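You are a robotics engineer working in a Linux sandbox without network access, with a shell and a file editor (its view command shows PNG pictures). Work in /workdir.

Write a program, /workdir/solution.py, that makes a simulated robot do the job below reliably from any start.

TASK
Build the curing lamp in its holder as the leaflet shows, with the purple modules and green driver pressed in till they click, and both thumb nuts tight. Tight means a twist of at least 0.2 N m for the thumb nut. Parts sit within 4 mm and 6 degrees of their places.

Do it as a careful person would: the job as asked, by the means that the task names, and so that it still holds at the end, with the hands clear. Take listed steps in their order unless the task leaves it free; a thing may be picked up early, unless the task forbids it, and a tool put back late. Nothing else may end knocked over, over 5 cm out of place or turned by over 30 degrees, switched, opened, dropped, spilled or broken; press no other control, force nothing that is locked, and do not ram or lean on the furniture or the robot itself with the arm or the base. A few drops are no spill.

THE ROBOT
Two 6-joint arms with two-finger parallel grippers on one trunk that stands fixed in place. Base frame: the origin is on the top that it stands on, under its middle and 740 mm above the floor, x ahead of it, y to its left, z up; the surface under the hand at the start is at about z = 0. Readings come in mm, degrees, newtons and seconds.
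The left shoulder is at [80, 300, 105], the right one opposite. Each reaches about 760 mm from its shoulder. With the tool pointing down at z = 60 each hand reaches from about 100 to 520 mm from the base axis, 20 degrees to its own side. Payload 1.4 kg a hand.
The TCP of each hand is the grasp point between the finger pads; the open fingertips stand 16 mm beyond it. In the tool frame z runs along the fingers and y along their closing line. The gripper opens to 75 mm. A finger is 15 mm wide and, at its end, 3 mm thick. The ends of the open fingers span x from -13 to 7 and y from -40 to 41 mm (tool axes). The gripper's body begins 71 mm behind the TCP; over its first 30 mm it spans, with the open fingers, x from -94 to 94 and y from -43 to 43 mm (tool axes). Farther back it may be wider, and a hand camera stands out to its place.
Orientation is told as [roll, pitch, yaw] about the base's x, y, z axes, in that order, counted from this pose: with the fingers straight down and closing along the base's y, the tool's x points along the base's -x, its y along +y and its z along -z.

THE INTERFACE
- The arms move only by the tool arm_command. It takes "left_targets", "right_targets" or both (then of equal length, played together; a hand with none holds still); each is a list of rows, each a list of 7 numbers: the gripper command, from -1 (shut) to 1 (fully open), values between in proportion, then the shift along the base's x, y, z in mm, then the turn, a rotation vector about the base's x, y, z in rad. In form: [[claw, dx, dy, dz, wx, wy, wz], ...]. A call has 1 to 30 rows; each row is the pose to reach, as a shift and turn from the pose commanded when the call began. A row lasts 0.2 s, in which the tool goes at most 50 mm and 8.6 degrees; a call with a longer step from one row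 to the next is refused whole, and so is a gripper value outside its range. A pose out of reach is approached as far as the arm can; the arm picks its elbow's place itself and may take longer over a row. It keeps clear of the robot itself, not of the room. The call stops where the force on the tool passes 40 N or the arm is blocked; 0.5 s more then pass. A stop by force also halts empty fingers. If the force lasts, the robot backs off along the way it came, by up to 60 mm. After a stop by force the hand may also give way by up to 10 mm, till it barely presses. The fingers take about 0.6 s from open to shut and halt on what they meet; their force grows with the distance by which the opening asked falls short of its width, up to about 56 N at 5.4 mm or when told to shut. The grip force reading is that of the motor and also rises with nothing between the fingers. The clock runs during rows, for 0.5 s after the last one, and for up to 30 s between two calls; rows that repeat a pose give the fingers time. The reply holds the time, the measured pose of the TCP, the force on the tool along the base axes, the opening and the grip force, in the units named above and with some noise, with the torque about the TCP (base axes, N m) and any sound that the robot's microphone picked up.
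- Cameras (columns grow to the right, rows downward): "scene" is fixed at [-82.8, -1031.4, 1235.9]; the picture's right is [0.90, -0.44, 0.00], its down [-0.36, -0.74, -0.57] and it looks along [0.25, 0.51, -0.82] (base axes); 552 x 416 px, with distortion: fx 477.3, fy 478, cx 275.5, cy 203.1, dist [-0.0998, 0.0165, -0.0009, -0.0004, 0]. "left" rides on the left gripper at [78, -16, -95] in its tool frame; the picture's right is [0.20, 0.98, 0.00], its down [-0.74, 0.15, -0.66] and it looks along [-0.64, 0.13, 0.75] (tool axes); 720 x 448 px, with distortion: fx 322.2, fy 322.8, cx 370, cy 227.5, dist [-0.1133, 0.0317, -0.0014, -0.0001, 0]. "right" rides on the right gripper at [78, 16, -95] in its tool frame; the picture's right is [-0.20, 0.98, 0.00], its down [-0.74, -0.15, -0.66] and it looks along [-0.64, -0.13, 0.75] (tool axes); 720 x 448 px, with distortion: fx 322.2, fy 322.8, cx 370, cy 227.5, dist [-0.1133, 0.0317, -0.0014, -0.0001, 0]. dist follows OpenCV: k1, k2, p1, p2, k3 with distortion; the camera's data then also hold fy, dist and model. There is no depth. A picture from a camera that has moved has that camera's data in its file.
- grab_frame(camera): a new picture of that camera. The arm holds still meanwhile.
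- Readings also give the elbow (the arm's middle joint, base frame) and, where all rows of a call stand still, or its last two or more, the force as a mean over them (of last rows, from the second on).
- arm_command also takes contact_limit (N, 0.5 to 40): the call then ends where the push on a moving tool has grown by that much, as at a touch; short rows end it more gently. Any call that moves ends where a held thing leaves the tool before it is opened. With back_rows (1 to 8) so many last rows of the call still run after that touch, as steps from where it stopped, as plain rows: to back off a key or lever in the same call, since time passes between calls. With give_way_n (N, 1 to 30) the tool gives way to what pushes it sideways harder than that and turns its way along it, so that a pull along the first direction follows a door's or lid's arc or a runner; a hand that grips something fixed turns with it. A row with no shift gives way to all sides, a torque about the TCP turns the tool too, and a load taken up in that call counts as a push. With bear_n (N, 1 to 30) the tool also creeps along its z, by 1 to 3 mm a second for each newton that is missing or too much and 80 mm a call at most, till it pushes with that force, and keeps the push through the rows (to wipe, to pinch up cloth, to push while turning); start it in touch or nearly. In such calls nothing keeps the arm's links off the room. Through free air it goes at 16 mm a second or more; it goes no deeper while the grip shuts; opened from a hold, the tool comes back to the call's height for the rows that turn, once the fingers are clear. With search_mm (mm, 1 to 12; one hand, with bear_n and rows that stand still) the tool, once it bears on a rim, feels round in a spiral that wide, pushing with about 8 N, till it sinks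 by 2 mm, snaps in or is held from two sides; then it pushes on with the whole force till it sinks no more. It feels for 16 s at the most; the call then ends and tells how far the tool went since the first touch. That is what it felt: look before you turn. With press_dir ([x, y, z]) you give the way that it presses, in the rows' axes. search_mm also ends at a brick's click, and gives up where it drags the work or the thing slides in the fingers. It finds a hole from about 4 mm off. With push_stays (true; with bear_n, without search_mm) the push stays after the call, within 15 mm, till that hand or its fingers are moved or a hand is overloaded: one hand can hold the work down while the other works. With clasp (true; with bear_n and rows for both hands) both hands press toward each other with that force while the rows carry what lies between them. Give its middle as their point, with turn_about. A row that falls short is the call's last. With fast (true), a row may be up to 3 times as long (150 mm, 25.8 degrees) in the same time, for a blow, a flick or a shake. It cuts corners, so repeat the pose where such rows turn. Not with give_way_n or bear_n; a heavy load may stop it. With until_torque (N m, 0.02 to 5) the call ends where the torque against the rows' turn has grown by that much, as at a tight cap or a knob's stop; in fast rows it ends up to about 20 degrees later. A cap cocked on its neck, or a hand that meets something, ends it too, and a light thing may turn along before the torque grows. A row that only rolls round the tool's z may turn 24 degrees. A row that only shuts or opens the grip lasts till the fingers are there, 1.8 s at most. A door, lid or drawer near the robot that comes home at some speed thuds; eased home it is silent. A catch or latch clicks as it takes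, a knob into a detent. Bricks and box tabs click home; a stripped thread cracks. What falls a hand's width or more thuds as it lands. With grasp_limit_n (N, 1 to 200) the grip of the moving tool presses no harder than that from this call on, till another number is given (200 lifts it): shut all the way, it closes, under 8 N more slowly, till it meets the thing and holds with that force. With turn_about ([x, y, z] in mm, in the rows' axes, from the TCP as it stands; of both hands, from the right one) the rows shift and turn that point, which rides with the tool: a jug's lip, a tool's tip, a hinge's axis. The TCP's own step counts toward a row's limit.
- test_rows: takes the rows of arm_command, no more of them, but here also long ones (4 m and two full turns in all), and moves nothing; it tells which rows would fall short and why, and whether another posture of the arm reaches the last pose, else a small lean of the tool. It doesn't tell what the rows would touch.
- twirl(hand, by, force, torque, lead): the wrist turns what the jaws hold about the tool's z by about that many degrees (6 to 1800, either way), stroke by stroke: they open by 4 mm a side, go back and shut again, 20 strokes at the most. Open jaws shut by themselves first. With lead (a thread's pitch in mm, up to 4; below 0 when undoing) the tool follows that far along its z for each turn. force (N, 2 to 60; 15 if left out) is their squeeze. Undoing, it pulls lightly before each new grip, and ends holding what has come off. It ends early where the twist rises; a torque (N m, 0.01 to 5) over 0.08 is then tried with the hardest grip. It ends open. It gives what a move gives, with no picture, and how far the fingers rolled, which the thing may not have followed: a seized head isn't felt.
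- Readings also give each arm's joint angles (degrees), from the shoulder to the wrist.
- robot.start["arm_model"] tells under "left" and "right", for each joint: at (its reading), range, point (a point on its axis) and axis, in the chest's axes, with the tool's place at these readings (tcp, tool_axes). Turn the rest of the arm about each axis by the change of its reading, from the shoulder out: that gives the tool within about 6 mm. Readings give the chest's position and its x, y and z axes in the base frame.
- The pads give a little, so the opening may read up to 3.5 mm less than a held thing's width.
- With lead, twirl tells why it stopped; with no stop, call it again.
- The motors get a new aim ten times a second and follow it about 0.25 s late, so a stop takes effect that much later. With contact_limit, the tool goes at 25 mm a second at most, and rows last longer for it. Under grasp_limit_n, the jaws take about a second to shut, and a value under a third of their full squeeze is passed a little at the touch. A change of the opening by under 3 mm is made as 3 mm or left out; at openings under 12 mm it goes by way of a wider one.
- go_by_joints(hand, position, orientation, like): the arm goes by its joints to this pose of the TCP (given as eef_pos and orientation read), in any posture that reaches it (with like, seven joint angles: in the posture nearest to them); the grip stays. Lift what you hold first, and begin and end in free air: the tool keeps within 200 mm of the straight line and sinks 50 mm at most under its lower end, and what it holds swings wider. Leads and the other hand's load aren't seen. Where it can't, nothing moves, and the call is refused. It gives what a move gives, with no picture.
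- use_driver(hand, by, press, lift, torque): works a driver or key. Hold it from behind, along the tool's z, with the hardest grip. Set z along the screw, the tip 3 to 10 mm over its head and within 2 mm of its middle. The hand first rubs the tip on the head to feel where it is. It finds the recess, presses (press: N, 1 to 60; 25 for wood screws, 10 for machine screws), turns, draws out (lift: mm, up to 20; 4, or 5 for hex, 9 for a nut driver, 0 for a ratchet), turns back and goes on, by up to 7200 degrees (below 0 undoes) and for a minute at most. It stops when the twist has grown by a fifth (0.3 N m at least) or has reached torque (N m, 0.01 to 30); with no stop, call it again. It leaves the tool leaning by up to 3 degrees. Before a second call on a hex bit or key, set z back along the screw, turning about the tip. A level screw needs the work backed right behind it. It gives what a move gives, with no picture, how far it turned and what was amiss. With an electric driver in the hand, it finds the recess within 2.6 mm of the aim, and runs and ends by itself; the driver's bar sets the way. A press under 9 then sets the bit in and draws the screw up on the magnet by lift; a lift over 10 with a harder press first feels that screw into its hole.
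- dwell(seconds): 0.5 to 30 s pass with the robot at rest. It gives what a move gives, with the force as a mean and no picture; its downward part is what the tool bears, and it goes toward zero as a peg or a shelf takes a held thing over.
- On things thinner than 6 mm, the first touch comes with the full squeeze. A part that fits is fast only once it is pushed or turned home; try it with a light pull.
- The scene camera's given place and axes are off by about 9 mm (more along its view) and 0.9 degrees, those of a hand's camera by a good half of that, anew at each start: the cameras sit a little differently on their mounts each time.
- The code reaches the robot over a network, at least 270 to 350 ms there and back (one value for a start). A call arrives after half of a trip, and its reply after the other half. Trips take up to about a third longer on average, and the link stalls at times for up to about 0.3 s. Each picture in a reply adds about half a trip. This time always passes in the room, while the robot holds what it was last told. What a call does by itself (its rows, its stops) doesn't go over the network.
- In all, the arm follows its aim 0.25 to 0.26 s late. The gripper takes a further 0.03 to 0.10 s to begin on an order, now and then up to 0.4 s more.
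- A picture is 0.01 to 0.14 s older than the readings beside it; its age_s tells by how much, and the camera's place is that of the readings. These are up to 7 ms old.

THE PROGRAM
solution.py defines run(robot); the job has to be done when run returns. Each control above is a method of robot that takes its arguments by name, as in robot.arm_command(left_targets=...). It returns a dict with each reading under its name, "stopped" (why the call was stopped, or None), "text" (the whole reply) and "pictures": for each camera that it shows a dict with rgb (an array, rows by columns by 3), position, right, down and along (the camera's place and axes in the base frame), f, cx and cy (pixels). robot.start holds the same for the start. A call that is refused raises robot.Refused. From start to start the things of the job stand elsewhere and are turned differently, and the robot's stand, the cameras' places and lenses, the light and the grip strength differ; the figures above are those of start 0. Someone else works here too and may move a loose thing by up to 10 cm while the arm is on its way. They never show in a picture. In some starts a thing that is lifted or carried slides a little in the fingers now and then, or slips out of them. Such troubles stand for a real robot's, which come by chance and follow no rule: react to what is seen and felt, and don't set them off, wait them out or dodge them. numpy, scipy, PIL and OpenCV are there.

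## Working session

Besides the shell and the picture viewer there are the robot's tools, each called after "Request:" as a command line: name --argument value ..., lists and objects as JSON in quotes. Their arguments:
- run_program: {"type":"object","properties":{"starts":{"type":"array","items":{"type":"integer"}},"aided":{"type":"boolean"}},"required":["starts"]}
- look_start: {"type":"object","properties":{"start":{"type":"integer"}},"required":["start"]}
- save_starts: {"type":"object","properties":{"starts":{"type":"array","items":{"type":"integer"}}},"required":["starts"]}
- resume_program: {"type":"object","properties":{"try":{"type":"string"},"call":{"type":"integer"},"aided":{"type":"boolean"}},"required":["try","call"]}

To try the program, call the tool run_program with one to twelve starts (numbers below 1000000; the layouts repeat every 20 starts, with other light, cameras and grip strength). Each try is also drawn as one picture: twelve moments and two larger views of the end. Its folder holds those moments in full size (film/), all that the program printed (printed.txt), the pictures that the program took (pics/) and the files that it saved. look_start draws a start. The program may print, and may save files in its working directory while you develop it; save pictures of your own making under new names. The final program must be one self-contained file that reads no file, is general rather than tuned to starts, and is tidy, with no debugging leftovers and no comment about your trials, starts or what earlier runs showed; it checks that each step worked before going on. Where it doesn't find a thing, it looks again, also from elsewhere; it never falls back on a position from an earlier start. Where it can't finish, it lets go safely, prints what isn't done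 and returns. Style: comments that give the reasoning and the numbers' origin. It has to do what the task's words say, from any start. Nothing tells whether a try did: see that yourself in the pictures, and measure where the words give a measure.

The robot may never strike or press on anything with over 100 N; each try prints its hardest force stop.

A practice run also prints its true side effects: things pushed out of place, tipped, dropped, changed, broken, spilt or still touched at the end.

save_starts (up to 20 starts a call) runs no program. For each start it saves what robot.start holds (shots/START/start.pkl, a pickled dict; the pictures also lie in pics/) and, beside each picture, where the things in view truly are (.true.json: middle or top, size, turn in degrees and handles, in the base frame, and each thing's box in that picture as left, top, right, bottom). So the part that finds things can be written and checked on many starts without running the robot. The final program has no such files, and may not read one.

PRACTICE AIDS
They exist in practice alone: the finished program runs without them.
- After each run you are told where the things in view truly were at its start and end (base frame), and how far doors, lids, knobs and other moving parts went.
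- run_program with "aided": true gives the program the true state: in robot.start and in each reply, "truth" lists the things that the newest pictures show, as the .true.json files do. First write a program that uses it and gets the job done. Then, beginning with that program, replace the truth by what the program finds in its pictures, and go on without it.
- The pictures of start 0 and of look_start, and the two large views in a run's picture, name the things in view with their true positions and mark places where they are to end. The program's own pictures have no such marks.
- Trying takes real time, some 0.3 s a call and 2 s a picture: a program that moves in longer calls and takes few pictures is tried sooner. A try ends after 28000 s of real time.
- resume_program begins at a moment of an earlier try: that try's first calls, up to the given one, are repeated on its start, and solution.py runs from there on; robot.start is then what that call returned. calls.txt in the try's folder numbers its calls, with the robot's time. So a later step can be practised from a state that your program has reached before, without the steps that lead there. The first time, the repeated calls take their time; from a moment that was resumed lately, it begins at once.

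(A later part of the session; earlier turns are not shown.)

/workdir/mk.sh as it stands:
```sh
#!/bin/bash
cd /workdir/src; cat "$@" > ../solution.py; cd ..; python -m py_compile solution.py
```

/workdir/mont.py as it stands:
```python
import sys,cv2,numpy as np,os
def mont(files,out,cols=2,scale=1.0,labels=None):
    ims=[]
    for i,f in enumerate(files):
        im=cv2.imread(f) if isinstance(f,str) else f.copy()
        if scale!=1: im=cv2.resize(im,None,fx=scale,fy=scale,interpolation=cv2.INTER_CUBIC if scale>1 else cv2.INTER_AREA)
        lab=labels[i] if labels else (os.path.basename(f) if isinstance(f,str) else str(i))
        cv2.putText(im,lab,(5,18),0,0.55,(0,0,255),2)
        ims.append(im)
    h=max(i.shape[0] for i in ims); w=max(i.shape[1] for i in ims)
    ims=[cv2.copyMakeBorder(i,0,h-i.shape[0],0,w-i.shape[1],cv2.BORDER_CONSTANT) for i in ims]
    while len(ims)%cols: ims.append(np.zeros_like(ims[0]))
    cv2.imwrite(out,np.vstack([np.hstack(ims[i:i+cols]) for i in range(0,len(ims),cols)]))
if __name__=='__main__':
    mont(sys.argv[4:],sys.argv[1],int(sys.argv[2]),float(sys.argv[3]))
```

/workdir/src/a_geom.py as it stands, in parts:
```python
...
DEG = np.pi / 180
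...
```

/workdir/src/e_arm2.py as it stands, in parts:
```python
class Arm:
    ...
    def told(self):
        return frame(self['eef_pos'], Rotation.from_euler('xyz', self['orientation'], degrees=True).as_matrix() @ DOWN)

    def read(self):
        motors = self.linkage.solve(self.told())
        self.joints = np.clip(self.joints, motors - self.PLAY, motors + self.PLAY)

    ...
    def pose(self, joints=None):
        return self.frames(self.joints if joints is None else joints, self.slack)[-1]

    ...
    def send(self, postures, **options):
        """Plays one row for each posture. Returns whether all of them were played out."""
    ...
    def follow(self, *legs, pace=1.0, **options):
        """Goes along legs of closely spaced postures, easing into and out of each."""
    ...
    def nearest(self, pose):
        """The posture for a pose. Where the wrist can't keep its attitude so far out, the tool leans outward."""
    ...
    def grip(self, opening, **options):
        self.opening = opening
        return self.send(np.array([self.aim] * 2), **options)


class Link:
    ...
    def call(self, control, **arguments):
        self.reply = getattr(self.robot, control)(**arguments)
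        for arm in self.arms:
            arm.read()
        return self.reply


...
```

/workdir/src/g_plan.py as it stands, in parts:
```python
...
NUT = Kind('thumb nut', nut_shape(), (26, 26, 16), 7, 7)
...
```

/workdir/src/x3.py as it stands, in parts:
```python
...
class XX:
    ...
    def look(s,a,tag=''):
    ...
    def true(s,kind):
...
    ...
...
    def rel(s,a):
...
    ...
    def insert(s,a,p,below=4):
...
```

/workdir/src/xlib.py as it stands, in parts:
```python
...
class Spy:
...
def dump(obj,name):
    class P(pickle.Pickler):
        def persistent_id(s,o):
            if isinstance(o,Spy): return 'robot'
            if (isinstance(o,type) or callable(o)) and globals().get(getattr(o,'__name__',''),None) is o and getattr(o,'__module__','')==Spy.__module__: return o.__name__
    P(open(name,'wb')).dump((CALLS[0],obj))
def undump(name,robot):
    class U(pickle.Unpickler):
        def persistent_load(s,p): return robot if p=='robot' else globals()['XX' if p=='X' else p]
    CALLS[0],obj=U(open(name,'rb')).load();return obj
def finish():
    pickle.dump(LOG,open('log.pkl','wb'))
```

```bash
cd /workdir && cat src/x3.py src/x2.py dev.py pv.py
```

```text
X_=X
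KIND={'light module':MODULE,'reflector':REFLECTOR,'thumb nut':NUT,'driver block':DRIVER,'lamp housing':HOUSING,'glare hood':HOOD,'rod lens':LENS}
class Base:
    shape=BASE
class XX:
    def __init__(s,robot):
        s.robot=robot;s.link=Link(robot);s.cal=Calibration(s.link.arms);s.mounted=[]
        for a in s.link.arms:
            v=View(a,robot.start['pictures'][a.side]);s.cal.add_fingers(v,find_fingers(v))
        s.parts=[]
    def look(s,a,tag=''):
        d=s.robot.grab_frame(camera=a.side);v=View(a,d['pictures'][a.side])
        LOG.append(('pic',a.side,tag,{k:b for k,b in s.link.reply.items() if k!='pictures'},d['pictures'][a.side],d.get('truth'),a.joints.copy()))
        if tag in('over','after'):
            f=Fit(v.picture,BASE,inverse(v.camera())@s.base.pose@frame(0*Z),(1,1,.7,.15,.15,.4),v.covers(s.mounted),4)
            new=v.camera()@f.pose;print('  base',tag,round(f.share,2),f.count,step_of(inverse(s.base.pose)@new))
            if f.count>20: s.base.pose=new
        LOG.append(('est',v.camera(),s.base.pose if hasattr(s,'base') else None,a.mount(),None if a.load is None else (a.load.kind.name,a.load.grip),[(p.kind.name,p.pose) for p in s.mounted]))
        return v
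    def calibrate(s,a):
        sg=1 if a.side=='left' else -1;foot=a.linkage.foot*[1,1,0]
        for az in (0,-40):
            u=np.array([np.cos(az*sg*DEG),np.sin(az*sg*DEG),0])
            a.travel(hand_at(foot+180*u+190*Z,az*sg,10));v=s.look(a,'survey');f=find_lamp(v)
            if f and f.share>.7: s.cal.add_lamp(v,f);break
        p=s.cal.lamp[:3,3];d=p-foot;az0=np.arctan2(d[1],d[0])/DEG
        for da,r,lean in ((-45,200,10),(-30,440,20),(30,440,20),(45,200,10)):
            az=np.clip(az0+da,-70,70);r=min(r,320/np.cos(az*DEG));t=foot+r*at(np.cos(az*DEG),np.sin(az*DEG),0)+165*Z
            a.travel(hand_at(t,az+np.clip(wrap(np.arctan2(*(p-t)[1::-1])/DEG-az),-105,105),lean));v=s.look(a,'cal')
            f=find_lamp(v);b=f and f.share>.7
            if not b: f=Fit(v.picture,LAMP,inverse(v.camera())@s.cal.lamp,(9,9,9,2,2,2),v.covers([]),14)
            print('  cal',bool(b),round(f.share,2),f.count,step_of(inverse(s.cal.lamp)@v.camera()@f.pose))
            if f.share>.7 and f.count>80: s.cal.add_lamp(v,f)
        a.slack=0;s.base=Base();s.base.pose=s.cal.lamp
    def from_truth(s):
        t=s.robot.start['truth'];L=[k for k in t if k['name']=='finned lamp base'][0]
        M=s.cal.lamp@inverse(upright((*L['centre'][:2],0),L['yaw']+90))
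        for k in t:
            if k['name'] in KIND: s.parts.append(Part(KIND[k['name']],M@upright((*k['centre'][:2],k['foot_top_z'][0]),k['yaw']+(0 if k['name']=='rod lens' else 90))))
    def true(s,kind):
        return [(k['centre'],k['yaw'],k['tilt'],k['foot_top_z']) for k in s.robot.truth if KIND.get(k['name']) is kind and abs(k['centre'][1]-s.cal.lamp[1,3])<140 and k['centre'][2]>45]
    def refit(s,v,p,span=10,tag=''):
        C=v.camera();cov=v.hand_covers();E=inverse(C)@p.pose
        E=v.picture.slide(p.shape,E,cov,lattice((span,span,0),(1,1,1))@C[:3,:3],2)[1]
        f=Fit(v.picture,p.shape,E,(6,6,5,1,1,.01 if p.kind.round else 5),cov,6)
        if p.kind.size[1]>100:
            E2=v.picture.slide(p.shape,f.pose,cov,lattice((0,14,0),(1,.4,1))@f.pose[:3,:3].T,1.5)[1]
            f=Fit(v.picture,p.shape,E2,(6,6,5,1,1,5),cov,3)
        new=C@f.pose;print('  refit',tag,round(f.share,2),f.count,step_of(inverse(p.pose)@new),'z',new[2,3].round(2))
        if f.share>.4: p.pose=upright(new[:3,3],yaw_of(new))
        return f
    def inhand(s,v,p):
        M=v.arm.mount();E=inverse(M)@p.grip;cov=v.hand_covers()[:1]
        f=Fit(v.picture,p.shape,E,(3,3,3,1,1,.01 if p.kind.round else 1),cov,4)
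        if p.kind.size[1]>100:
            E2=v.picture.slide(p.shape,f.pose,cov,lattice((0,8,0),(1,.4,1))@f.pose[:3,:3].T,1.5)[1]
            f=Fit(v.picture,p.shape,E2,(3,3,3,2,.3,1),cov,3)
        print('  inhand',round(f.share,2),f.count,step_of(inverse(p.grip)@M@f.pose),'tip',round(apply(inverse(M@f.pose),16*Z)[2],1))
        if f.share>.4: p.grip=M@f.pose
        return f
    def fetch(s,kind,y,z):
        goal=s.base.pose@frame((0,y,z));p=[p for p in s.parts if p.kind is kind and p not in s.mounted][-1]
        w=best_transfer(s.link.arms[:1],p,goal,kind.guide,[s.base]+[q for q in s.parts if q is not p]);a=w.arm
        p.pose=w.origin;G=lambda h:shifted(p.pose@w.grasp.pose,h*Z);s.seat=inverse(s.base.pose)@w.goal;s.w=w
        print(kind.name,'lean',w.grasp.lean,a.solve(G(0)),a.solve(w.goal@w.grasp.pose),'call',CALLS[0],'t',s.link.reply['clock'])
        a.opening=w.grasp.opening;a.travel(G(kind.size[2]-kind.tip+35)@frame(X_*kind.size[1]/4));s.refit(s.look(a,'hover'),p)
        a.follow(a.line(G(kind.size[2]-kind.tip+12)),[a.nearest(G(10))]);a.creep([G(h) for h in(7,4,4)]);s.refit(s.look(a,'near'),p,3);a.creep([G(h) for h in(2,0,0)])
        e=step_of(inverse(G(0))@a.pose())
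        if np.linalg.norm(e[:3])>1.5: a.settle(G(0),1)
        print('  at grasp',e,step_of(inverse(G(0))@a.pose()))
        a.grip(0,grasp_limit_n=kind.squeeze);p.grip=inverse(a.pose())@p.pose;p.grip[1,3]=0;a.load=p
        print('  grip',a['grip_width'],a['grip_force'])
        a.travel(s.T(a,kind.guide+8));s.inhand(s.look(a,'over'),p)
        a.settle(s.T(a,kind.guide+2.5));print('  settled',s.rel(a))
        return a,p
    def T(s,a,h,x=0,y=0): return s.base.pose@frame((x,y,h))@s.seat@inverse(a.load.grip)
    def rel(s,a):
        return step_of(s.seat@inverse(s.seat)@inverse(s.base.pose@frame(s.seat[:3,3]))@a.pose()@a.load.grip@inverse(frame((0,0,0),s.seat[:3,:3])))
    def show(s,a,tag): print('  ',tag,s.rel(a),np.array(a['contact_force']),a['grip_width'])
    def insert(s,a,p,below=4):
        g=p.kind.guide
        if p.kind is LENS:
            t=np.arange(20);a.creep([s.T(a,g+.5-.4*k,0,3*np.sin(k*np.pi/4)*min(1,(19-k)/4)) for k in t]);s.show(a,'zigzag')
        a.creep([s.T(a,h) for h in list(np.linspace(g+1.5 if p.kind is not LENS else g-7,g-7,7))+[g-7]]);s.show(a,'eased')
        if s.rel(a)[2]>g-1.5:
            t=np.arange(28);r=np.minimum(1+t/7,(27-t)*1.5)
            a.creep([s.T(a,g-6,x,y) for x,y in zip(r*np.cos(t*.8),r*np.sin(t*.8))]);s.show(a,'searched')
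        if g-7>-below: a.go(s.T(a,-below),.25);s.show(a,'down')
    def press(s,a,p):
        for d in range(18,60,6):
            a.go(s.T(a,-d),.2);s.show(a,f'press {d}')
            if 'heard' in s.link.reply['text'] or a['contact_force'][2]>28: break
        a.go(s.T(a,-3),.5)
    def release(s,a,p):
        p.pose=a.pose()@p.grip;a.grip(s.w.grasp.width+10);a.load=None;s.mounted.append(p)
        a.go(shifted(a.pose(),(p.kind.size[2]+20)*Z));s.refit(s.look(a,'after'),p,3,'after');print('  in lamp',step_of(inverse(s.base.pose)@p.pose)[[0,1,2,5]],s.true(p.kind))
def run(robot):
    robot=Spy(robot);VERB[0]=2
    try:
        s=undump('/workdir/runs/013_start1/s107.pkl',robot);a=s.link.arms[0];p=a.load
        def tr(tag): s.look(a,tag);print('   TRUE',s.true(NUT))
        s.insert(a,p,0);tr('on')
        a.go(s.T(a,3));a.grip(36);s.show(a,'open');tr('open')
        for k in range(3):
            t=s.link.reply['clock']
            r=s.link.call('twirl',hand='right',by=720,force=15,torque=0.3,lead=1.0);s.show(a,'twirled');print(r['clock']-t,a.joints,r['stopped']);tr('tw')
            if 'twist' in r['text']: break
    finally: finish()
import pickle,json,glob,sys,time
for _f in 'a_geom b_shape c_parts d_picture e_arm e_arm2 f_view g_plan'.split(): exec(compile(open(f'/workdir/src/{_f}.py').read(),_f,'exec'))
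exec('def draw'+open('/workdir/bun.py').read().split('def draw')[1].split('def jac')[0])
from mont import mont
np.set_printoptions(precision=2,suppress=True,linewidth=200)
class Fake:
    def __init__(s,start): s.start=start
def views_of(run):
    L=pickle.load(open(run+'/log.pkl','rb'));link=Link(Fake(L[0][1]));V=[]
    for a in link.arms: V.append(View(a,L[0][1]['pictures'][a.side]))
    for l in L[1:]:
        if l[0]!='pic': continue
        link.reply=l[3];a=link.arms[l[1]=='left'];a.joints=l[6] if len(l)>6 else a.linkage.solve(a.told())
        V.append(View(a,l[4]));V[-1].truth=l[5];V[-1].tag=l[2]
    return link,V

KIND={'light module':MODULE,'reflector':REFLECTOR,'thumb nut':NUT,'driver block':DRIVER,'lamp housing':HOUSING,'glare hood':HOOD,'rod lens':LENS}
def truepose(k): return upright((*k['centre'][:2],0 if k['name']=='finned lamp base' else k['foot_top_z'][0]),k['yaw']+(0 if k['name']=='rod lens' else 90))
def shots(run):
    L=pickle.load(open(glob.glob(f'/workdir/runs/{run}*')[0]+'/log.pkl','rb'));out=[]
    for l,e in zip(L,L[1:]):
        if l[0]=='pic' and e[0]=='est': out.append(dict(side=l[1],tag=l[2],reply=l[3],pic=Picture(l[4]),truth=l[5],joints=l[6],cam=e[1],lamp=e[2],mount=e[3],load=e[4],mounted=e[5]))
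    return out
from dev import *
run,tags=sys.argv[1:3];cols=int(sys.argv[3]) if len(sys.argv)>3 else 3
L=pickle.load(open(glob.glob(f'runs/{run}*')[0]+'/log.pkl','rb'))
P=[(i,l) for i,l in enumerate(l for l in L if l[0]=='pic')]
P=[(i,l) for i,l in P if l[2] in tags.split(',') or str(i) in tags.split(',')]
box=eval(sys.argv[4]) if len(sys.argv)>4 else (160,20,580,320);sc=float(sys.argv[5]) if len(sys.argv)>5 else 1
mont([cv2.resize((255*(l[4]['rgb'][box[1]:box[3],box[0]:box[2],::-1]/255)**.75).astype(np.uint8),None,fx=sc,fy=sc,interpolation=cv2.INTER_CUBIC) for i,l in P],'v/a.png',cols,labels=[f'{i} {l[2]}' for i,l in P])
```

```bash
cd /workdir && ls runs; ls runs/014_start1 runs/014_start1/film; cat runs/014_start1/printed.txt; tail -12 runs/014_start1/calls.txt; python - <<'E'
import pickle
L=pickle.load(open('runs/014_start1/log.pkl','rb'))
for l in L:
    if l[0]=='call' and l[2]=='twirl': print(l[4]['text'])
E
```

```text
002_start1
003_start0
004_start0
004_start3
005_start18
006_start1
006_start10
006_start11
006_start13
006_start14
006_start2
006_start4
006_start5
006_start6
006_start7
006_start8
006_start9
007_start0
008_start0
009_start0
010_start0
011_start0
012_start1
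013_start1
014_start1
runs/014_start1:
calls.txt
film
film.png
log.pkl
pics
printed.txt
solution.py

runs/014_start1/film:
00_102s.png
01_110s.png
02_122s.png
03_133s.png
04_152s.png
05_164s.png
06_189s.png
07_200s.png
08_226s.png
09_240s.png
10_369s.png
11_372s.png
   eased [-0.22  0.44  5.28  0.   -0.41 -0.01] [4.5 0.  5.1] 25.3
   TRUE [([310.0, -353.0, 121.0], -30.0, 0, [113.0, 129.0])]
   open [ 0.57  0.44  4.89  0.   -0.54 -0.07] [ 2.  -0.2  1. ] 36.3
   TRUE [([310.0, -353.0, 121.0], -30.0, 0, [113.0, 129.0])]
    113 twirl fingers rolled: 173.0|strokes: 5
   twirled [ -0.97  -1.09  -4.34   0.76  -1.08 162.48] [1.1 0.3 1. ] 75.0
75.30000000000001 [-22.19  -9.38 112.97  75.26  90.45 117.64] None
   TRUE [([310.0, -353.0, 120.0], 162.0, 0, [112.0, 128.0])]
    115 twirl fingers rolled: 0.0|strokes: 0|stopped: the grip shut on nothing
   twirled [-30.53 -15.71  -9.76   7.93   2.76 159.5 ] [ 0.  -0.3  0. ] 0.0
47.599999999999966 [-25.14 -10.11 114.12  79.03  94.44 117.64] the grip shut on nothing
   TRUE [([311.0, -353.0, 120.0], -164.0, 0, [112.0, 128.0])]
    117 twirl fingers rolled: 0.0|strokes: 0|stopped: the jaws are shut, and hold nothing
   twirled [-30.44 -15.75  -9.76   7.93   2.76 159.49] [ 0.2 -0.6  0.4] 0.0
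2.8000000000000114 [-25.14 -10.09 114.1   79.03  94.44 117.65] the jaws are shut, and hold nothing
   TRUE [([311.0, -353.0, 120.0], -164.0, 0, [112.0, 128.0])]
107 240.2 s arm_command
108 242.7 s arm_command
109 243.0 s grab_frame
110 244.4 s arm_command
111 245.8 s arm_command
112 246.2 s grab_frame
113 321.1 s twirl
114 321.4 s grab_frame
115 368.7 s twirl
116 369.0 s grab_frame
117 371.5 s twirl
118 371.8 s grab_frame
clock: 321.1
left_eef_pos: [200.7, 479.1, 202.1]
left_orientation: [0.0, -10.1, 50.1]
left_contact_force: [-0.3, -0.6, 0.2]
left_mean force: [0.13, -0.18, 0.11]
left_moment: [0.02, 0.0, -0.02]
left_grip_width: 75.0
left_grip_force: 0.0
left_joint angles: [-51.8, -6.6, 0.0, 92.0, 84.5, 89.7, -1.6]
left_elbow: [53.8, 291.9, 367.0]
right_eef_pos: [309.6, -361.6, 126.0]
right_orientation: [1.2, 0.2, -140.0]
right_contact_force: [1.1, 0.3, 1.0]
right_mean force: [0.26, 0.25, 0.56]
right_moment: [0.01, -0.02, 0.0]
right_grip_width: 75.0
right_grip_force: 0.0
right_joint angles: [-22.3, -9.5, 0.0, 113.1, 75.2, 90.4, 117.7]
right_elbow: [38.0, -291.0, 365.2]
chest position: [-0.1, -0.0, 104.9]
chest axes: [[1.0, 0.0, 0.0], [0.0, 1.0, 0.0], [0.0, 0.0, 1.0]]
fingers rolled: 173.0
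strokes: 5
clock: 368.7
left_eef_pos: [200.7, 479.2, 202.2]
left_orientation: [0.0, -10.1, 50.1]
left_contact_force: [-0.5, 0.6, -0.8]
left_mean force: [0.14, -0.26, -0.83]
left_moment: [0.03, 0.01, -0.03]
left_grip_width: 75.0
left_grip_force: 0.2
left_joint angles: [-51.8, -6.6, 0.0, 92.0, 84.5, 89.7, -1.6]
left_elbow: [53.8, 291.9, 367.0]
right_eef_pos: [281.9, -376.3, 120.1]
right_orientation: [-0.6, -5.4, -142.8]
right_contact_force: [0.0, -0.3, 0.0]
right_mean force: [0.0, -1.84, 2.28]
right_moment: [-0.03, 0.05, 0.01]
right_grip_width: 0.0
right_grip_force: 0.1
right_joint angles: [-25.3, -10.2, 0.0, 114.2, 79.0, 94.6, 117.6]
right_elbow: [36.0, -289.2, 364.9]
chest position: [-0.1, -0.0, 104.9]
chest axes: [[1.0, 0.0, 0.0], [0.0, 1.0, 0.0], [0.0, 0.0, 1.0]]
fingers rolled: 0.0
strokes: 0
stopped: the grip shut on nothing
clock: 371.5
left_eef_pos: [200.7, 479.2, 202.2]
left_orientation: [0.0, -10.1, 50.1]
left_contact_force: [0.2, 0.8, -1.1]
left_mean force: [0.0, -0.3, -0.39]
left_moment: [-0.01, 0.02, 0.01]
left_grip_width: 75.0
left_grip_force: 0.0
left_joint angles: [-51.8, -6.6, 0.0, 92.0, 84.5, 89.7, -1.6]
left_elbow: [53.8, 291.9, 367.0]
right_eef_pos: [282.0, -376.3, 120.1]
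right_orientation: [-0.6, -5.4, -142.8]
right_contact_force: [0.2, -0.6, 0.4]
right_mean force: [-0.39, -0.36, 0.12]
right_moment: [-0.04, 0.06, 0.0]
right_grip_width: 0.0
right_grip_force: 0.1
right_joint angles: [-25.3, -10.2, 0.0, 114.2, 79.0, 94.5, 117.6]
right_elbow: [36.0, -289.2, 364.9]
chest position: [-0.1, -0.0, 104.9]
chest axes: [[1.0, 0.0, 0.0], [0.0, 1.0, 0.0], [0.0, 0.0, 1.0]]
fingers rolled: 0.0
strokes: 0
stopped: the jaws are shut, and hold nothing
```

```bash
cd /workdir && python pv.py 014 on,open,tw 2 "(160,20,580,320)" 1.5
```

```text
(no output)
```

View /workdir/v/a.png

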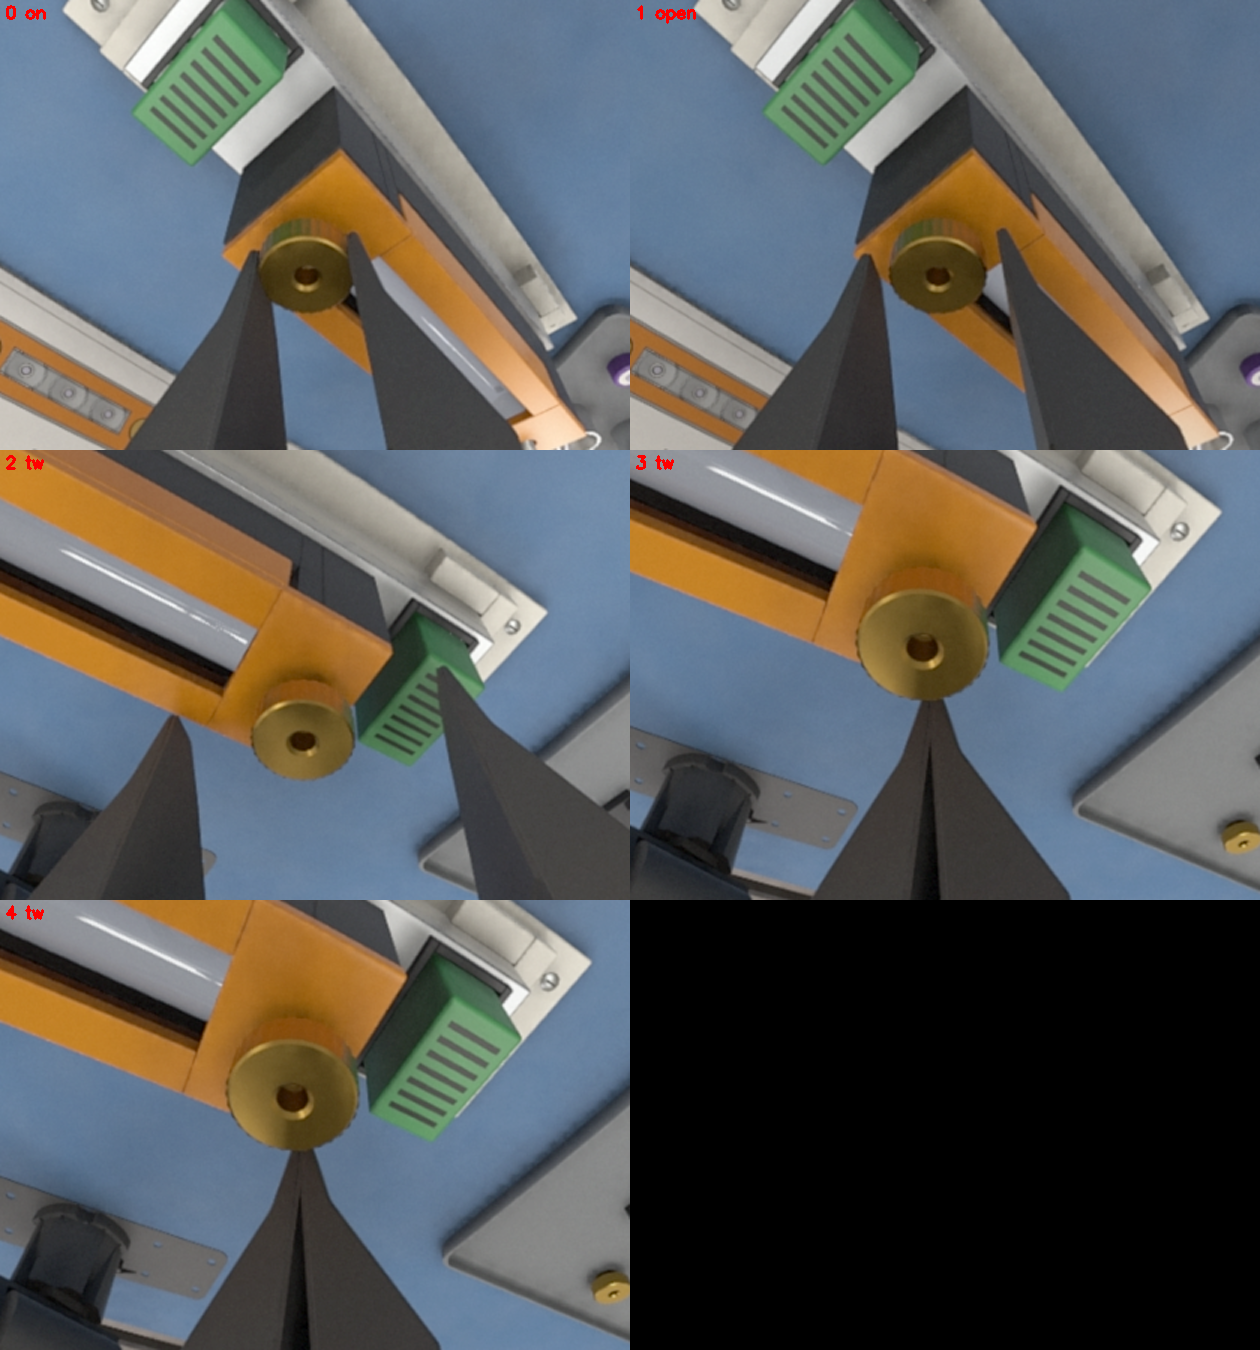

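```bash
cd /workdir && cat > src/x2.py <<'E'
def run(robot):
    robot=Spy(robot);VERB[0]=2
    try:
        s=undump('/workdir/runs/013_start1/s107.pkl',robot);a=s.link.arms[0];p=a.load
        def tr(tag): s.look(a,tag);print('   TRUE',s.true(NUT),s.link.reply['clock'])
        s.insert(a,p,0);tr('on')
        def roll(to,**k):
            n=int(abs(to-a.aim[5])/23)+1
            P=np.array([np.r_[a.aim[:5],j] for j in np.linspace(a.aim[5],to,n+1)[1:]])
            ok=a.send(P,**k);print('   roll',ok,a.joints[5].round(1),s.link.reply['right_moment'],s.link.reply['right_contact_force'],s.rel(a)[:3],a['grip_width'],a['grip_force'],s.link.reply['clock'])
            return ok
        roll(110);tr('r0')
        a.grip(34)
        want=a.nearest(s.T(a,0));a.follow([np.r_[want[:5],a.aim[5]]]);
        for k in range(12):
            roll(-110);a.grip(0,grasp_limit_n=15);
            roll(110)
            tr('r')
            dump(s,f's{CALLS[0]}.pkl')
            if abs(a['moment'][2])>.12: break
            a.grip(34)
    finally: finish()
E
./mk.sh $(cat base.txt) xlib.py x3.py x2.py
```

```text
(no output)
```

Request:
resume_program --try "013_start1" --call 107 --aided true

```text
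start 1: the program crashed; ended at 244 s after 3 calls; force stops 0; side effects: cl nut1 is still touched; picture: runs/015_start1/film.png
truly, at the start (base frame, mm): reflector middle [244.0, 84.0, 18.0], turned -60.0 degrees; reflector middle [279.0, 24.0, 18.0], turned -60.0 degrees; reflector middle [314.0, -37.0, 18.0], turned -60.0 degrees; lamp housing middle [343.0, 61.0, 32.0], turned -60.0 degrees; rod lens middle [279.0, -649.0, 22.0], turned -2.0 degrees; glare hood middle [350.0, -652.0, 16.0], turned -93.0 degrees; light module middle [186.0, 51.0, 11.0], turned -60.0 degrees; light module middle [221.0, -10.0, 11.0], turned -60.0 degrees; light module middle [256.0, -71.0, 11.0], turned -60.0 degrees; thumb nut middle [209.0, -650.0, 12.0], turned -93.0 degrees; thumb nut middle [206.0, -720.0, 12.0], turned -93.0 degrees; driver block middle [218.0, -571.0, 22.0], turned -93.0 degrees; finned lamp base middle [310.0, -300.0, 60.0], turned -90.0 degrees; leaflet middle [604.0, -257.0, 133.0], turned -89.0 degrees; kitting tray middle [286.0, 28.0, 7.0], turned -60.0 degrees; lens cradle middle [279.0, -649.0, 12.0], turned -93.0 degrees
truly, at the end (base frame, mm): reflector middle [244.0, 84.0, 18.0], turned -60.0 degrees; reflector middle [279.0, 24.0, 18.0], turned -60.0 degrees; reflector middle [314.0, -37.0, 18.0], turned -60.0 degrees; lamp housing middle [310.0, -275.0, 74.0], turned -90.0 degrees; rod lens middle [310.0, -275.0, 92.0], turned 0.0 degrees; glare hood middle [310.0, -274.0, 95.0], turned 90.0 degrees; light module middle [186.0, 51.0, 11.0], turned -60.0 degrees; light module middle [221.0, -10.0, 11.0], turned -60.0 degrees; light module middle [256.0, -71.0, 11.0], turned -60.0 degrees; thumb nut middle [310.0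, -353.0, 121.0], turned -30.0 degrees; driver block middle [310.0, -400.0, 64.0], turned -90.0 degrees; finned lamp base middle [310.0, -300.0, 60.0], turned -90.0 degrees; leaflet middle [604.0, -257.0, 133.0], turned -89.0 degrees; lens cradle middle [279.0, -648.0, 12.0], turned -93.0 degrees; kitting tray middle [284.0, -649.0, 7.0], turned -93.0 degrees; kitting tray middle [286.0, 28.0, 7.0], turned -60.0 degrees
   eased [-0.22  0.44  5.28  0.   -0.41 -0.01] [4.5 0.  5.1] 25.3
   TRUE [([310.0, -353.0, 121.0], -30.0, 0, [113.0, 129.0])] 242.7
Traceback (most recent call last):
  File "solution.py", line 1139, in run
    roll(110);tr('r0')
    ~~~~^^^^^
  File "solution.py", line 1137, in roll
    ok=a.send(P,**k);print('   roll',ok,a.joints[5].round(1),s.link.reply['right_moment'],s.link.reply['right_contact_force'],s.rel(a)[:3],a['grip_width'],a['grip_force'],s.link.reply['clock'])
  File "solution.py", line 624, in send
    reply = self.link.call('arm_command', **{f'{self.side}_targets': np.round(rows, 5).tolist()}, **options)
  File "solution.py", line 723, in call
    self.reply = getattr(self.robot, control)(**arguments)
                 ~~~~~~~~~~~~~~~~~~~~~~~~~~~~^^^^^^^^^^^^^
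  File "solution.py", line 1013, in f
    t=time.time();r=getattr(s.r,n)(**k);CALLS[0]+=1
                    ~~~~~~~~~~~~~~^^^^^
Refused: row 1 steps farther than a row can; nothing moved
```

```bash
cd /workdir && python - <<'E'
import re
s=open('src/x2.py').read()
s=s.replace("""            P=np.array([np.r_[a.aim[:5],j] for j in np.linspace(a.aim[5],to,n+1)[1:]])
            ok=a.send(P,**k);""","""            ax=a.linkage.pose(a.aim)[:3,2];print(a.linkage.tool[:3,3],ax,a.told()[:3,2]) if CALLS[0]<110 else 0
            rows=[[a.opening/37.5-1,0,0,0,*(ax*j*DEG)] for j in np.linspace(0,to-a.aim[5],n+1)[1:]]
            r=s.link.call('arm_command',right_targets=rows,**k);ok=r['stopped'];a.aim=np.r_[a.aim[:5],to]
            """)
open('src/x2.py','w').write(s)
E
./mk.sh $(cat base.txt) xlib.py x3.py x2.py
```

```text
(no output)
```

Request:
resume_program --try "013_start1" --call 107 --aided true

```text
start 1: the program ran to its end; ended at 323 s after 45 calls; force stops 0; side effects: cl nut1 is still touched; picture: runs/016_start1/film.png
truly, at the start (base frame, mm): reflector middle [244.0, 84.0, 18.0], turned -60.0 degrees; reflector middle [279.0, 24.0, 18.0], turned -60.0 degrees; reflector middle [314.0, -37.0, 18.0], turned -60.0 degrees; lamp housing middle [343.0, 61.0, 32.0], turned -60.0 degrees; rod lens middle [279.0, -649.0, 22.0], turned -2.0 degrees; glare hood middle [350.0, -652.0, 16.0], turned -93.0 degrees; light module middle [186.0, 51.0, 11.0], turned -60.0 degrees; light module middle [221.0, -10.0, 11.0], turned -60.0 degrees; light module middle [256.0, -71.0, 11.0], turned -60.0 degrees; thumb nut middle [209.0, -650.0, 12.0], turned -93.0 degrees; thumb nut middle [206.0, -720.0, 12.0], turned -93.0 degrees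; driver block middle [218.0, -571.0, 22.0], turned -93.0 degrees; finned lamp base middle [310.0, -300.0, 60.0], turned -90.0 degrees; leaflet middle [604.0, -257.0, 133.0], turned -89.0 degrees; kitting tray middle [286.0, 28.0, 7.0], turned -60.0 degrees; lens cradle middle [279.0, -649.0, 12.0], turned -93.0 degrees
truly, at the end (base frame, mm): reflector middle [244.0, 84.0, 18.0], turned -60.0 degrees; reflector middle [279.0, 24.0, 18.0], turned -60.0 degrees; reflector middle [314.0, -37.0, 18.0], turned -60.0 degrees; lamp housing middle [310.0, -275.0, 74.0], turned -90.0 degrees; rod lens middle [310.0, -275.0, 92.0], turned 1.0 degrees; glare hood middle [310.0, -274.0, 95.0], turned 90.0 degrees; light module middle [186.0, 51.0, 11.0], turned -60.0 degrees; light module middle [221.0, -10.0, 11.0], turned -60.0 degrees; light module middle [256.0, -71.0, 11.0], turned -60.0 degrees; thumb nut middle [209.0, -650.0, 12.0], turned -93.0 degrees; thumb nut middle [310.0, -353.0, 115.0], turned -119.0 degrees; driver block middle [310.0, -400.0, 64.0], turned -90.0 degrees; finned lamp base middle [310.0, -300.0, 60.0], turned -90.0 degrees; leaflet middle [604.0, -257.0, 133.0], turned -89.0 degrees; lens cradle middle [279.0, -648.0, 12.0], turned -93.0 degrees; kitting tray middle [284.0, -649.0, 7.0], turned -93.0 degrees
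   eased [-0.22  0.44  5.28  0.   -0.41 -0.01] [4.5 0.  5.1] 25.3
   TRUE [([310.0, -353.0, 121.0], -30.0, 0, [113.0, 129.0])] 242.7
[ -43.95   -0.07 -166.4 ] [ 0.02 -0.02 -1.  ] [ 0.03 -0.02 -1.  ]
   roll None 91.2 [0.0, 0.48, 0.04] [4.1, -1.9, 6.3] [0.05 1.22 4.92] 25.3 60.0 245.6
   TRUE [([310.0, -353.0, 120.0], 159.0, 0, [112.0, 128.0])] 245.6
   roll None -109.3 [-0.01, 0.01, -0.06] [4.4, -0.6, 1.3] [ 1.46 -0.36  0.72] 34.1 0.1 251.7
   roll None 90.8 [-0.07, 0.03, 0.09] [4.6, -1.2, 0.4] [-0.36  0.72 -0.39] 25.3 15.3 256.4
   TRUE [([310.0, -353.0, 120.0], -60.0, 0, [112.0, 128.0])] 256.4
   roll None -108.9 [-0.02, -0.02, -0.07] [0.4, -0.1, -0.7] [1.55 0.44 0.03] 34.3 0.1 261.4
   roll None 90.8 [-0.04, 0.04, 0.08] [5.0, -1.5, 0.3] [-0.17  1.   -0.19] 25.3 14.0 266.0
   TRUE [([310.0, -353.0, 119.0], 83.0, 0, [111.0, 127.0])] 266.0
   roll None -108.8 [-0.05, 0.05, -0.07] [2.0, 0.4, 2.6] [1.26 0.38 0.3 ] 34.1 0.2 270.8
   roll None 90.4 [0.01, 0.1, 0.04] [5.0, -3.2, 0.8] [-0.22  0.56 -0.13] 25.5 14.5 275.5
   TRUE [([310.0, -353.0, 118.0], -134.0, 0, [110.0, 126.0])] 275.5
   roll None -108.9 [-0.03, -0.02, -0.03] [4.3, 1.2, 2.1] [0.52 0.59 0.13] 33.4 0.2 280.4
   roll None 90.9 [-0.08, -0.06, 0.07] [3.8, -1.6, 0.2] [-0.29  0.51  0.04] 25.5 15.4 285.0
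   TRUE [([310.0, -353.0, 118.0], 8.0, 0, [110.0, 126.0])] 285.0
   roll None -108.6 [0.0, 0.02, -0.03] [2.9, 0.3, 0.9] [ 1.66 -0.01  1.64] 33.7 0.2 289.8
   roll None 90.8 [-0.1, -0.1, 0.05] [1.8, -0.7, 0.4] [-0.14  1.08  0.33] 25.3 14.2 294.4
   TRUE [([310.0, -353.0, 117.0], 150.0, 0, [109.0, 125.0])] 294.4
   roll None -109.3 [-0.04, 0.02, -0.05] [3.8, 0.2, 1.3] [ 1.18 -0.16  0.26] 34.3 0.2 299.3
   roll None 90.4 [-0.12, -0.13, 0.09] [1.3, -0.4, -0.2] [-0.04  0.92 -0.09] 25.3 14.2 303.9
   TRUE [([310.0, -353.0, 117.0], -67.0, 0, [109.0, 125.0])] 303.9
   roll None -108.9 [0.01, 0.01, 0.0] [3.4, 0.1, 1.0] [ 1.19  0.13 -0.28] 34.1 0.0 308.7
   roll None 90.8 [-0.04, 0.05, 0.05] [4.4, -1.2, 0.6] [ 0.08  1.11 -0.2 ] 25.5 15.2 313.3
   TRUE [([310.0, -353.0, 116.0], 75.0, 0, [108.0, 124.0])] 313.3
   roll None -109.0 [0.02, -0.01, -0.01] [4.3, 1.1, 2.7] [0.36 0.65 0.1 ] 33.4 0.1 318.1
   roll None 89.7 [-0.07, 0.08, 0.2] [4.5, -0.7, 1.5] [0.2  1.17 0.64] 25.5 14.3 322.7
   TRUE [([310.0, -353.0, 115.0], -119.0, 0, [107.0, 123.0])] 322.7
```

```bash
cd /workdir && python - <<'E'
import pickle
L=pickle.load(open('runs/016_start1/log.pkl','rb'))
for l in L:
    if l[0]=='call': 
        r=l[4];k=l[3].get('right_targets')
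        print(l[1],l[2],len(k) if k else '',r['clock'],r['right_joint angles'],r['right_orientation'],r['right_moment'],r['right_grip_width'],[x for x in r['text'].split('\n') if not x.startswith(('left','right','clock','chest'))])
E
```

```text
108 arm_command 8 242.7 [-3.2, -1.6, 0.0, 103.7, 76.0, 90.9, -60.8] [-2.0, -0.1, 57.6] [0.11, 0.38, -0.04] 25.3 []Traceback (most recent call last):
  File "<stdin>", line 6, in <module>
KeyError: 'clock'
```

```bash
cd /workdir && python - <<'E'
import pickle
L=pickle.load(open('runs/016_start1/log.pkl','rb'))
for l in L:
    if l[0]=='call': 
        r=l[4];k=l[3].get('right_targets')
        if 'clock' not in r: print(l[1],l[2],list(r));continue
        print(l[1],l[2],len(k) if k else '',r['clock'],r['right_joint angles'],r['right_orientation'],r['right_moment'],r['right_grip_width'],[x for x in r['text'].split('\n') if not x.startswith(('left','right','clock','chest'))])
E
```

```text
108 arm_command 8 242.7 [-3.2, -1.6, 0.0, 103.7, 76.0, 90.9, -60.8] [-2.0, -0.1, 57.6] [0.11, 0.38, -0.04] 25.3 []
109 grab_frame ['stopped', 'text', 'taken', 'truth']
110 arm_command 8 245.6 [-22.3, -6.1, 0.0, 108.0, 75.9, 91.0, 91.1] [2.2, -1.0, -113.5] [0.0, 0.48, 0.04] 25.3 []
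111 grab_frame ['stopped', 'text', 'taken', 'truth']
112 arm_command 2 247.5 [-22.3, -6.1, 0.0, 108.2, 75.9, 91.0, 91.1] [2.0, -1.0, -113.5] [-0.02, 0.05, -0.02] 34.1 []
113 arm_command 2 248.8 [-22.3, -6.1, 0.0, 108.2, 75.9, 91.0, 91.1] [2.0, -1.0, -113.5] [-0.04, 0.04, -0.02] 34.1 []
114 arm_command 10 251.7 [-2.8, -9.1, 0.0, 111.7, 75.7, 90.9, -109.3] [-1.4, 1.4, 106.5] [-0.01, 0.01, -0.06] 34.1 []
115 arm_command 2 253.5 [-2.8, -9.1, 0.0, 111.9, 75.8, 90.9, -109.3] [-1.0, 1.3, 106.5] [-0.05, -0.03, -0.03] 25.5 []
116 arm_command 10 256.4 [-22.5, -5.2, 0.0, 108.5, 75.5, 91.0, 90.8] [1.3, -0.9, -113.3] [-0.07, 0.03, 0.09] 25.3 []
117 grab_frame ['stopped', 'text', 'taken', 'truth']
118 arm_command 2 258.5 [-22.5, -5.2, 0.0, 108.5, 75.5, 90.9, 90.8] [1.2, -0.9, -113.3] [-0.07, -0.02, -0.02] 34.3 []
119 arm_command 10 261.4 [-2.6, -9.0, 0.0, 111.7, 75.5, 90.9, -108.9] [-1.4, 1.4, 106.3] [-0.02, -0.02, -0.07] 34.3 []
120 arm_command 2 263.2 [-2.8, -9.1, 0.0, 111.7, 75.9, 91.0, -109.2] [-1.0, 1.4, 106.4] [-0.08, 0.09, -0.05] 25.3 []
121 arm_command 10 266.0 [-22.4, -5.2, 0.0, 108.3, 75.5, 90.9, 90.7] [1.3, -0.9, -113.2] [-0.04, 0.04, 0.08] 25.3 []
122 grab_frame ['stopped', 'text', 'taken', 'truth']
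123 arm_command 2 267.9 [-22.4, -5.4, 0.0, 108.4, 75.6, 90.8, 90.8] [1.4, -0.8, -113.2] [-0.08, -0.04, 0.02] 34.1 []
124 arm_command 10 270.8 [-2.6, -9.1, 0.0, 111.7, 75.6, 90.9, -108.8] [-1.4, 1.4, 106.1] [-0.05, 0.05, -0.07] 34.1 []
125 arm_command 2 272.6 [-2.8, -9.2, 0.0, 111.8, 75.8, 90.9, -109.2] [-1.1, 1.4, 106.4] [-0.08, 0.05, -0.07] 25.5 []
126 arm_command 10 275.5 [-22.5, -5.1, 0.0, 108.3, 75.6, 90.8, 90.5] [1.3, -0.8, -113.0] [0.01, 0.1, 0.04] 25.5 []
127 grab_frame ['stopped', 'text', 'taken', 'truth']
128 arm_command 2 277.4 [-22.7, -5.2, 0.0, 108.4, 75.7, 90.5, 90.6] [1.2, -0.5, -113.3] [-0.06, -0.02, 0.02] 33.4 []
129 arm_command 10 280.4 [-2.7, -9.3, 0.0, 111.9, 75.5, 90.8, -109.0] [-1.5, 1.4, 106.2] [-0.03, -0.02, -0.03] 33.4 []
130 arm_command 2 282.2 [-2.7, -9.3, 0.0, 112.0, 75.6, 90.9, -109.0] [-1.3, 1.4, 106.3] [0.02, -0.01, 0.01] 25.5 []
131 arm_command 10 285.0 [-22.3, -5.2, 0.0, 108.4, 75.5, 91.2, 91.0] [1.4, -1.2, -113.3] [-0.08, -0.06, 0.07] 25.5 []
132 grab_frame ['stopped', 'text', 'taken', 'truth']
133 arm_command 2 286.9 [-22.2, -5.2, 0.0, 108.4, 75.9, 91.2, 91.2] [1.0, -1.2, -113.5] [-0.04, 0.0, 0.05] 33.7 []
134 arm_command 10 289.8 [-2.7, -9.0, 0.0, 111.3, 75.8, 90.9, -108.7] [-1.4, 1.4, 105.9] [0.0, 0.02, -0.03] 33.7 []
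135 arm_command 2 291.6 [-2.8, -9.1, 0.0, 111.7, 75.9, 90.9, -109.1] [-1.2, 1.3, 106.3] [-0.02, 0.15, -0.02] 25.3 []
136 arm_command 10 294.4 [-22.4, -5.2, 0.0, 108.3, 75.6, 90.9, 90.8] [1.3, -0.9, -113.2] [-0.1, -0.1, 0.05] 25.3 []
137 grab_frame ['stopped', 'text', 'taken', 'truth']
138 arm_command 2 296.4 [-22.5, -5.2, 0.0, 108.3, 75.7, 90.7, 90.8] [1.2, -0.7, -113.3] [-0.11, -0.01, 0.03] 34.3 []
139 arm_command 10 299.3 [-2.9, -8.9, 0.0, 111.6, 75.8, 90.9, -109.3] [-1.2, 1.3, 106.4] [-0.04, 0.02, -0.05] 34.3 []
140 arm_command 2 301.1 [-2.8, -8.9, 0.0, 111.6, 76.0, 90.9, -109.2] [-0.9, 1.3, 106.4] [-0.02, 0.08, -0.02] 25.3 []
141 arm_command 10 303.9 [-22.5, -5.0, 0.0, 108.2, 75.6, 90.8, 90.4] [1.2, -0.8, -112.9] [-0.12, -0.13, 0.09] 25.3 []
142 grab_frame ['stopped', 'text', 'taken', 'truth']
143 arm_command 2 305.9 [-22.5, -5.5, 0.0, 108.4, 75.5, 90.8, 90.5] [1.6, -0.8, -113.0] [-0.03, -0.04, 0.01] 34.1 []
144 arm_command 10 308.7 [-2.7, -9.1, 0.0, 111.9, 75.4, 90.9, -108.9] [-1.4, 1.5, 106.2] [0.01, 0.01, 0.0] 34.1 []
145 arm_command 2 310.5 [-2.8, -9.3, 0.0, 112.0, 75.6, 91.0, -109.2] [-1.3, 1.5, 106.4] [-0.02, 0.08, -0.04] 25.5 []
146 arm_command 10 313.3 [-22.4, -5.3, 0.0, 108.5, 75.4, 90.9, 90.8] [1.4, -0.9, -113.2] [-0.04, 0.05, 0.05] 25.5 []
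147 grab_frame ['stopped', 'text', 'taken', 'truth']
148 arm_command 2 315.3 [-22.4, -5.4, 0.0, 108.5, 75.5, 90.9, 91.0] [1.4, -0.8, -113.4] [-0.09, -0.02, 0.0] 33.4 []
149 arm_command 10 318.1 [-2.6, -9.3, 0.0, 112.0, 75.5, 90.8, -109.0] [-1.4, 1.4, 106.4] [0.02, -0.01, -0.01] 33.4 []
150 arm_command 2 319.9 [-2.6, -9.3, 0.0, 112.0, 75.8, 90.8, -109.0] [-1.2, 1.2, 106.4] [-0.06, 0.0, -0.02] 25.5 []
151 arm_command 10 322.7 [-22.3, -5.2, 0.0, 108.3, 75.4, 91.1, 89.7] [1.6, -1.1, -112.0] [-0.07, 0.08, 0.2] 25.5 []
152 grab_frame ['stopped', 'text', 'taken', 'truth']
```

```bash
cd /workdir && ls runs/016_start1/*.pkl && cat > src/x2.py <<'E'
def run(robot):
    robot=Spy(robot);VERB[0]=2
    try:
        s=undump('/workdir/runs/016_start1/s152.pkl',robot);a=s.link.arms[0];p=a.load
        def tr(tag): s.look(a,tag);print('   TRUE',[t[1] for t in s.true(NUT)])
        ax=a.told()[:3,2];ax=a.linkage.pose(a.aim)[:3,2]
        def roll(by,**k):
            n=int(abs(by)/23)+1
            rows=[[a.opening/37.5-1,0,0,0,*(ax*j*DEG)] for j in np.linspace(0,by,n+1)[1:]]
            r=s.link.call('arm_command',right_targets=rows+rows[-1:]*2,**k)
            print('   roll',by,r['stopped'],r['right_orientation'][2],r['right_moment'],r['right_contact_force'],a['grip_width'],a['grip_force'],end='')
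        a.grip(34);roll(-180);a.grip(0,grasp_limit_n=200);tr('a')
        print([k for k in robot.truth if k['name']=='thumb nut'])
        for k in range(24):
            roll(3 if k<12 else 10);tr('r')
    finally: finish()
E
./mk.sh $(cat base.txt) xlib.py x3.py x2.py
```

```text
runs/016_start1/log.pkl
runs/016_start1/s117.pkl
runs/016_start1/s122.pkl
runs/016_start1/s127.pkl
runs/016_start1/s132.pkl
runs/016_start1/s137.pkl
runs/016_start1/s142.pkl
runs/016_start1/s147.pkl
runs/016_start1/s152.pkl
```

Request:
resume_program --try "016_start1" --call 152 --aided true

```text
start 1: the program ran to its end; ended at 376 s after 52 calls; force stops 0; side effects: cl nut1 is still touched; picture: runs/017_start1/film.png
truly, at the start (base frame, mm): reflector middle [244.0, 84.0, 18.0], turned -60.0 degrees; reflector middle [279.0, 24.0, 18.0], turned -60.0 degrees; reflector middle [314.0, -37.0, 18.0], turned -60.0 degrees; lamp housing middle [343.0, 61.0, 32.0], turned -60.0 degrees; rod lens middle [279.0, -649.0, 22.0], turned -2.0 degrees; glare hood middle [350.0, -652.0, 16.0], turned -93.0 degrees; light module middle [186.0, 51.0, 11.0], turned -60.0 degrees; light module middle [221.0, -10.0, 11.0], turned -60.0 degrees; light module middle [256.0, -71.0, 11.0], turned -60.0 degrees; thumb nut middle [209.0, -650.0, 12.0], turned -93.0 degrees; thumb nut middle [206.0, -720.0, 12.0], turned -93.0 degrees; driver block middle [218.0, -571.0, 22.0], turned -93.0 degrees; finned lamp base middle [310.0, -300.0, 60.0], turned -90.0 degrees; leaflet middle [604.0, -257.0, 133.0], turned -89.0 degrees; kitting tray middle [286.0, 28.0, 7.0], turned -60.0 degrees; lens cradle middle [279.0, -649.0, 12.0], turned -93.0 degrees
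truly, at the end (base frame, mm): reflector middle [244.0, 84.0, 18.0], turned -60.0 degrees; reflector middle [279.0, 24.0, 18.0], turned -60.0 degrees; reflector middle [314.0, -37.0, 18.0], turned -60.0 degrees; lamp housing middle [310.0, -275.0, 74.0], turned -91.0 degrees; rod lens middle [310.0, -275.0, 92.0], turned 0.0 degrees; glare hood middle [311.0, -274.0, 95.0], turned 90.0 degrees; light module middle [186.0, 51.0, 11.0], turned -60.0 degrees; light module middle [221.0, -10.0, 11.0], turned -60.0 degrees; light module middle [256.0, -71.0, 11.0], turned -60.0 degrees; thumb nut middle [310.0, -353.0, 115.0], turned -150.0 degrees; driver block middle [309.0, -400.0, 64.0], turned -91.0 degrees; finned lamp base middle [310.0, -300.0, 60.0], turned -90.0 degrees; leaflet middle [604.0, -257.0, 133.0], turned -89.0 degrees; lens cradle middle [279.0, -648.0, 12.0], turned -93.0 degrees; kitting tray middle [284.0, -649.0, 7.0], turned -93.0 degrees; kitting tray middle [286.0, 28.0, 7.0], turned -60.0 degrees
   roll -180 None 66.2 [0.04, 0.04, 0.02] [2.4, -0.2, 1.0] 34.3 0.0   TRUE [-119.0]
[{'name': 'thumb nut', 'centre': [310.0, -353.0, 115.0], 'size': [26.0, 26.0, 16.0], 'yaw': -119.0, 'tilt': 0, 'foot_top_z': [107.0, 123.0]}]
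   roll 3 None 65.4 [0.1, 0.16, 0.23] [0.8, -1.4, 0.9] 25.1 59.5   TRUE [-119.0]
   roll 3 None 62.4 [0.0, -0.17, 0.38] [-3.7, -1.6, 0.2] 25.1 59.5   TRUE [-122.0]
   roll 3 None 59.9 [0.25, 0.27, 0.27] [-2.3, -0.9, 1.0] 25.1 59.5   TRUE [-125.0]
   roll 3 None 57.2 [0.12, 0.24, 0.32] [-2.5, -0.9, 1.3] 25.1 59.6   TRUE [-127.0]
   roll 3 None 54.5 [0.17, 0.23, 0.37] [-2.0, -0.7, -0.5] 25.1 59.5   TRUE [-130.0]
   roll 3 None 52.0 [0.03, 0.09, 0.41] [-3.5, 0.4, -0.2] 25.1 60.2   TRUE [-132.0]
   roll 3 None 49.1 [0.04, -0.02, 0.49] [-2.4, 0.7, -0.2] 25.1 59.8   TRUE [-135.0]
   roll 3 None 45.9 [-0.22, -0.03, 0.45] [-1.4, 1.2, -0.2] 25.1 60.1   TRUE [-136.0]
   roll 3 None 43.3 [-0.03, 0.26, 0.41] [-1.9, 0.5, -0.7] 25.3 59.3   TRUE [-137.0]
   roll 3 None 39.7 [-0.04, 0.24, 0.38] [-2.7, 1.7, 0.7] 25.3 60.1   TRUE [-137.0]
   roll 3 None 36.1 [0.06, 0.19, 0.3] [-2.1, 1.0, 0.0] 25.1 60.0   TRUE [-138.0]
   roll 3 None 32.8 [0.03, 0.18, 0.24] [-1.1, 0.3, -0.3] 25.1 59.7   TRUE [-138.0]
   roll 10 None 23.7 [0.11, 0.13, 0.41] [-3.0, 1.6, 0.1] 24.4 59.9   TRUE [-138.0]
   roll 10 None 15.2 [0.03, 0.17, 0.64] [-2.0, 1.7, -1.0] 24.6 60.1   TRUE [-143.0]
   roll 10 None 5.0 [-0.01, -0.03, 0.53] [-1.9, 0.8, 0.6] 25.1 60.1   TRUE [-147.0]
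   roll 10 None -7.4 [0.03, 0.0, 0.26] [-3.0, 0.4, -0.2] 25.1 60.0   TRUE [-147.0]
   roll 10 None -16.1 [-0.03, -0.05, 0.45] [-1.6, -0.2, -0.2] 24.4 59.6   TRUE [-147.0]
   roll 10 None -25.0 [-0.07, -0.05, 0.58] [0.3, 1.2, 0.0] 25.1 59.9   TRUE [-148.0]
   roll 10 None -37.0 [0.05, -0.12, 0.27] [2.0, -0.9, 1.5] 25.1 59.7   TRUE [-148.0]
   roll 10 None -46.5 [-0.05, 0.01, 0.42] [2.6, 0.3, 1.0] 24.4 59.7   TRUE [-148.0]
   roll 10 None -55.1 [-0.05, -0.24, 0.57] [2.7, -1.3, 1.4] 25.1 60.6   TRUE [-149.0]
   roll 10 None -66.9 [-0.04, -0.13, 0.3] [3.0, -0.9, 0.2] 25.1 60.0   TRUE [-149.0]
   roll 10 None -76.9 [-0.01, -0.13, 0.35] [2.3, -0.6, 1.5] 24.4 59.6   TRUE [-149.0]
   roll 10 None -85.1 [-0.15, -0.2, 0.57] [2.4, -0.5, 1.4] 25.1 60.5   TRUE [-150.0]
```

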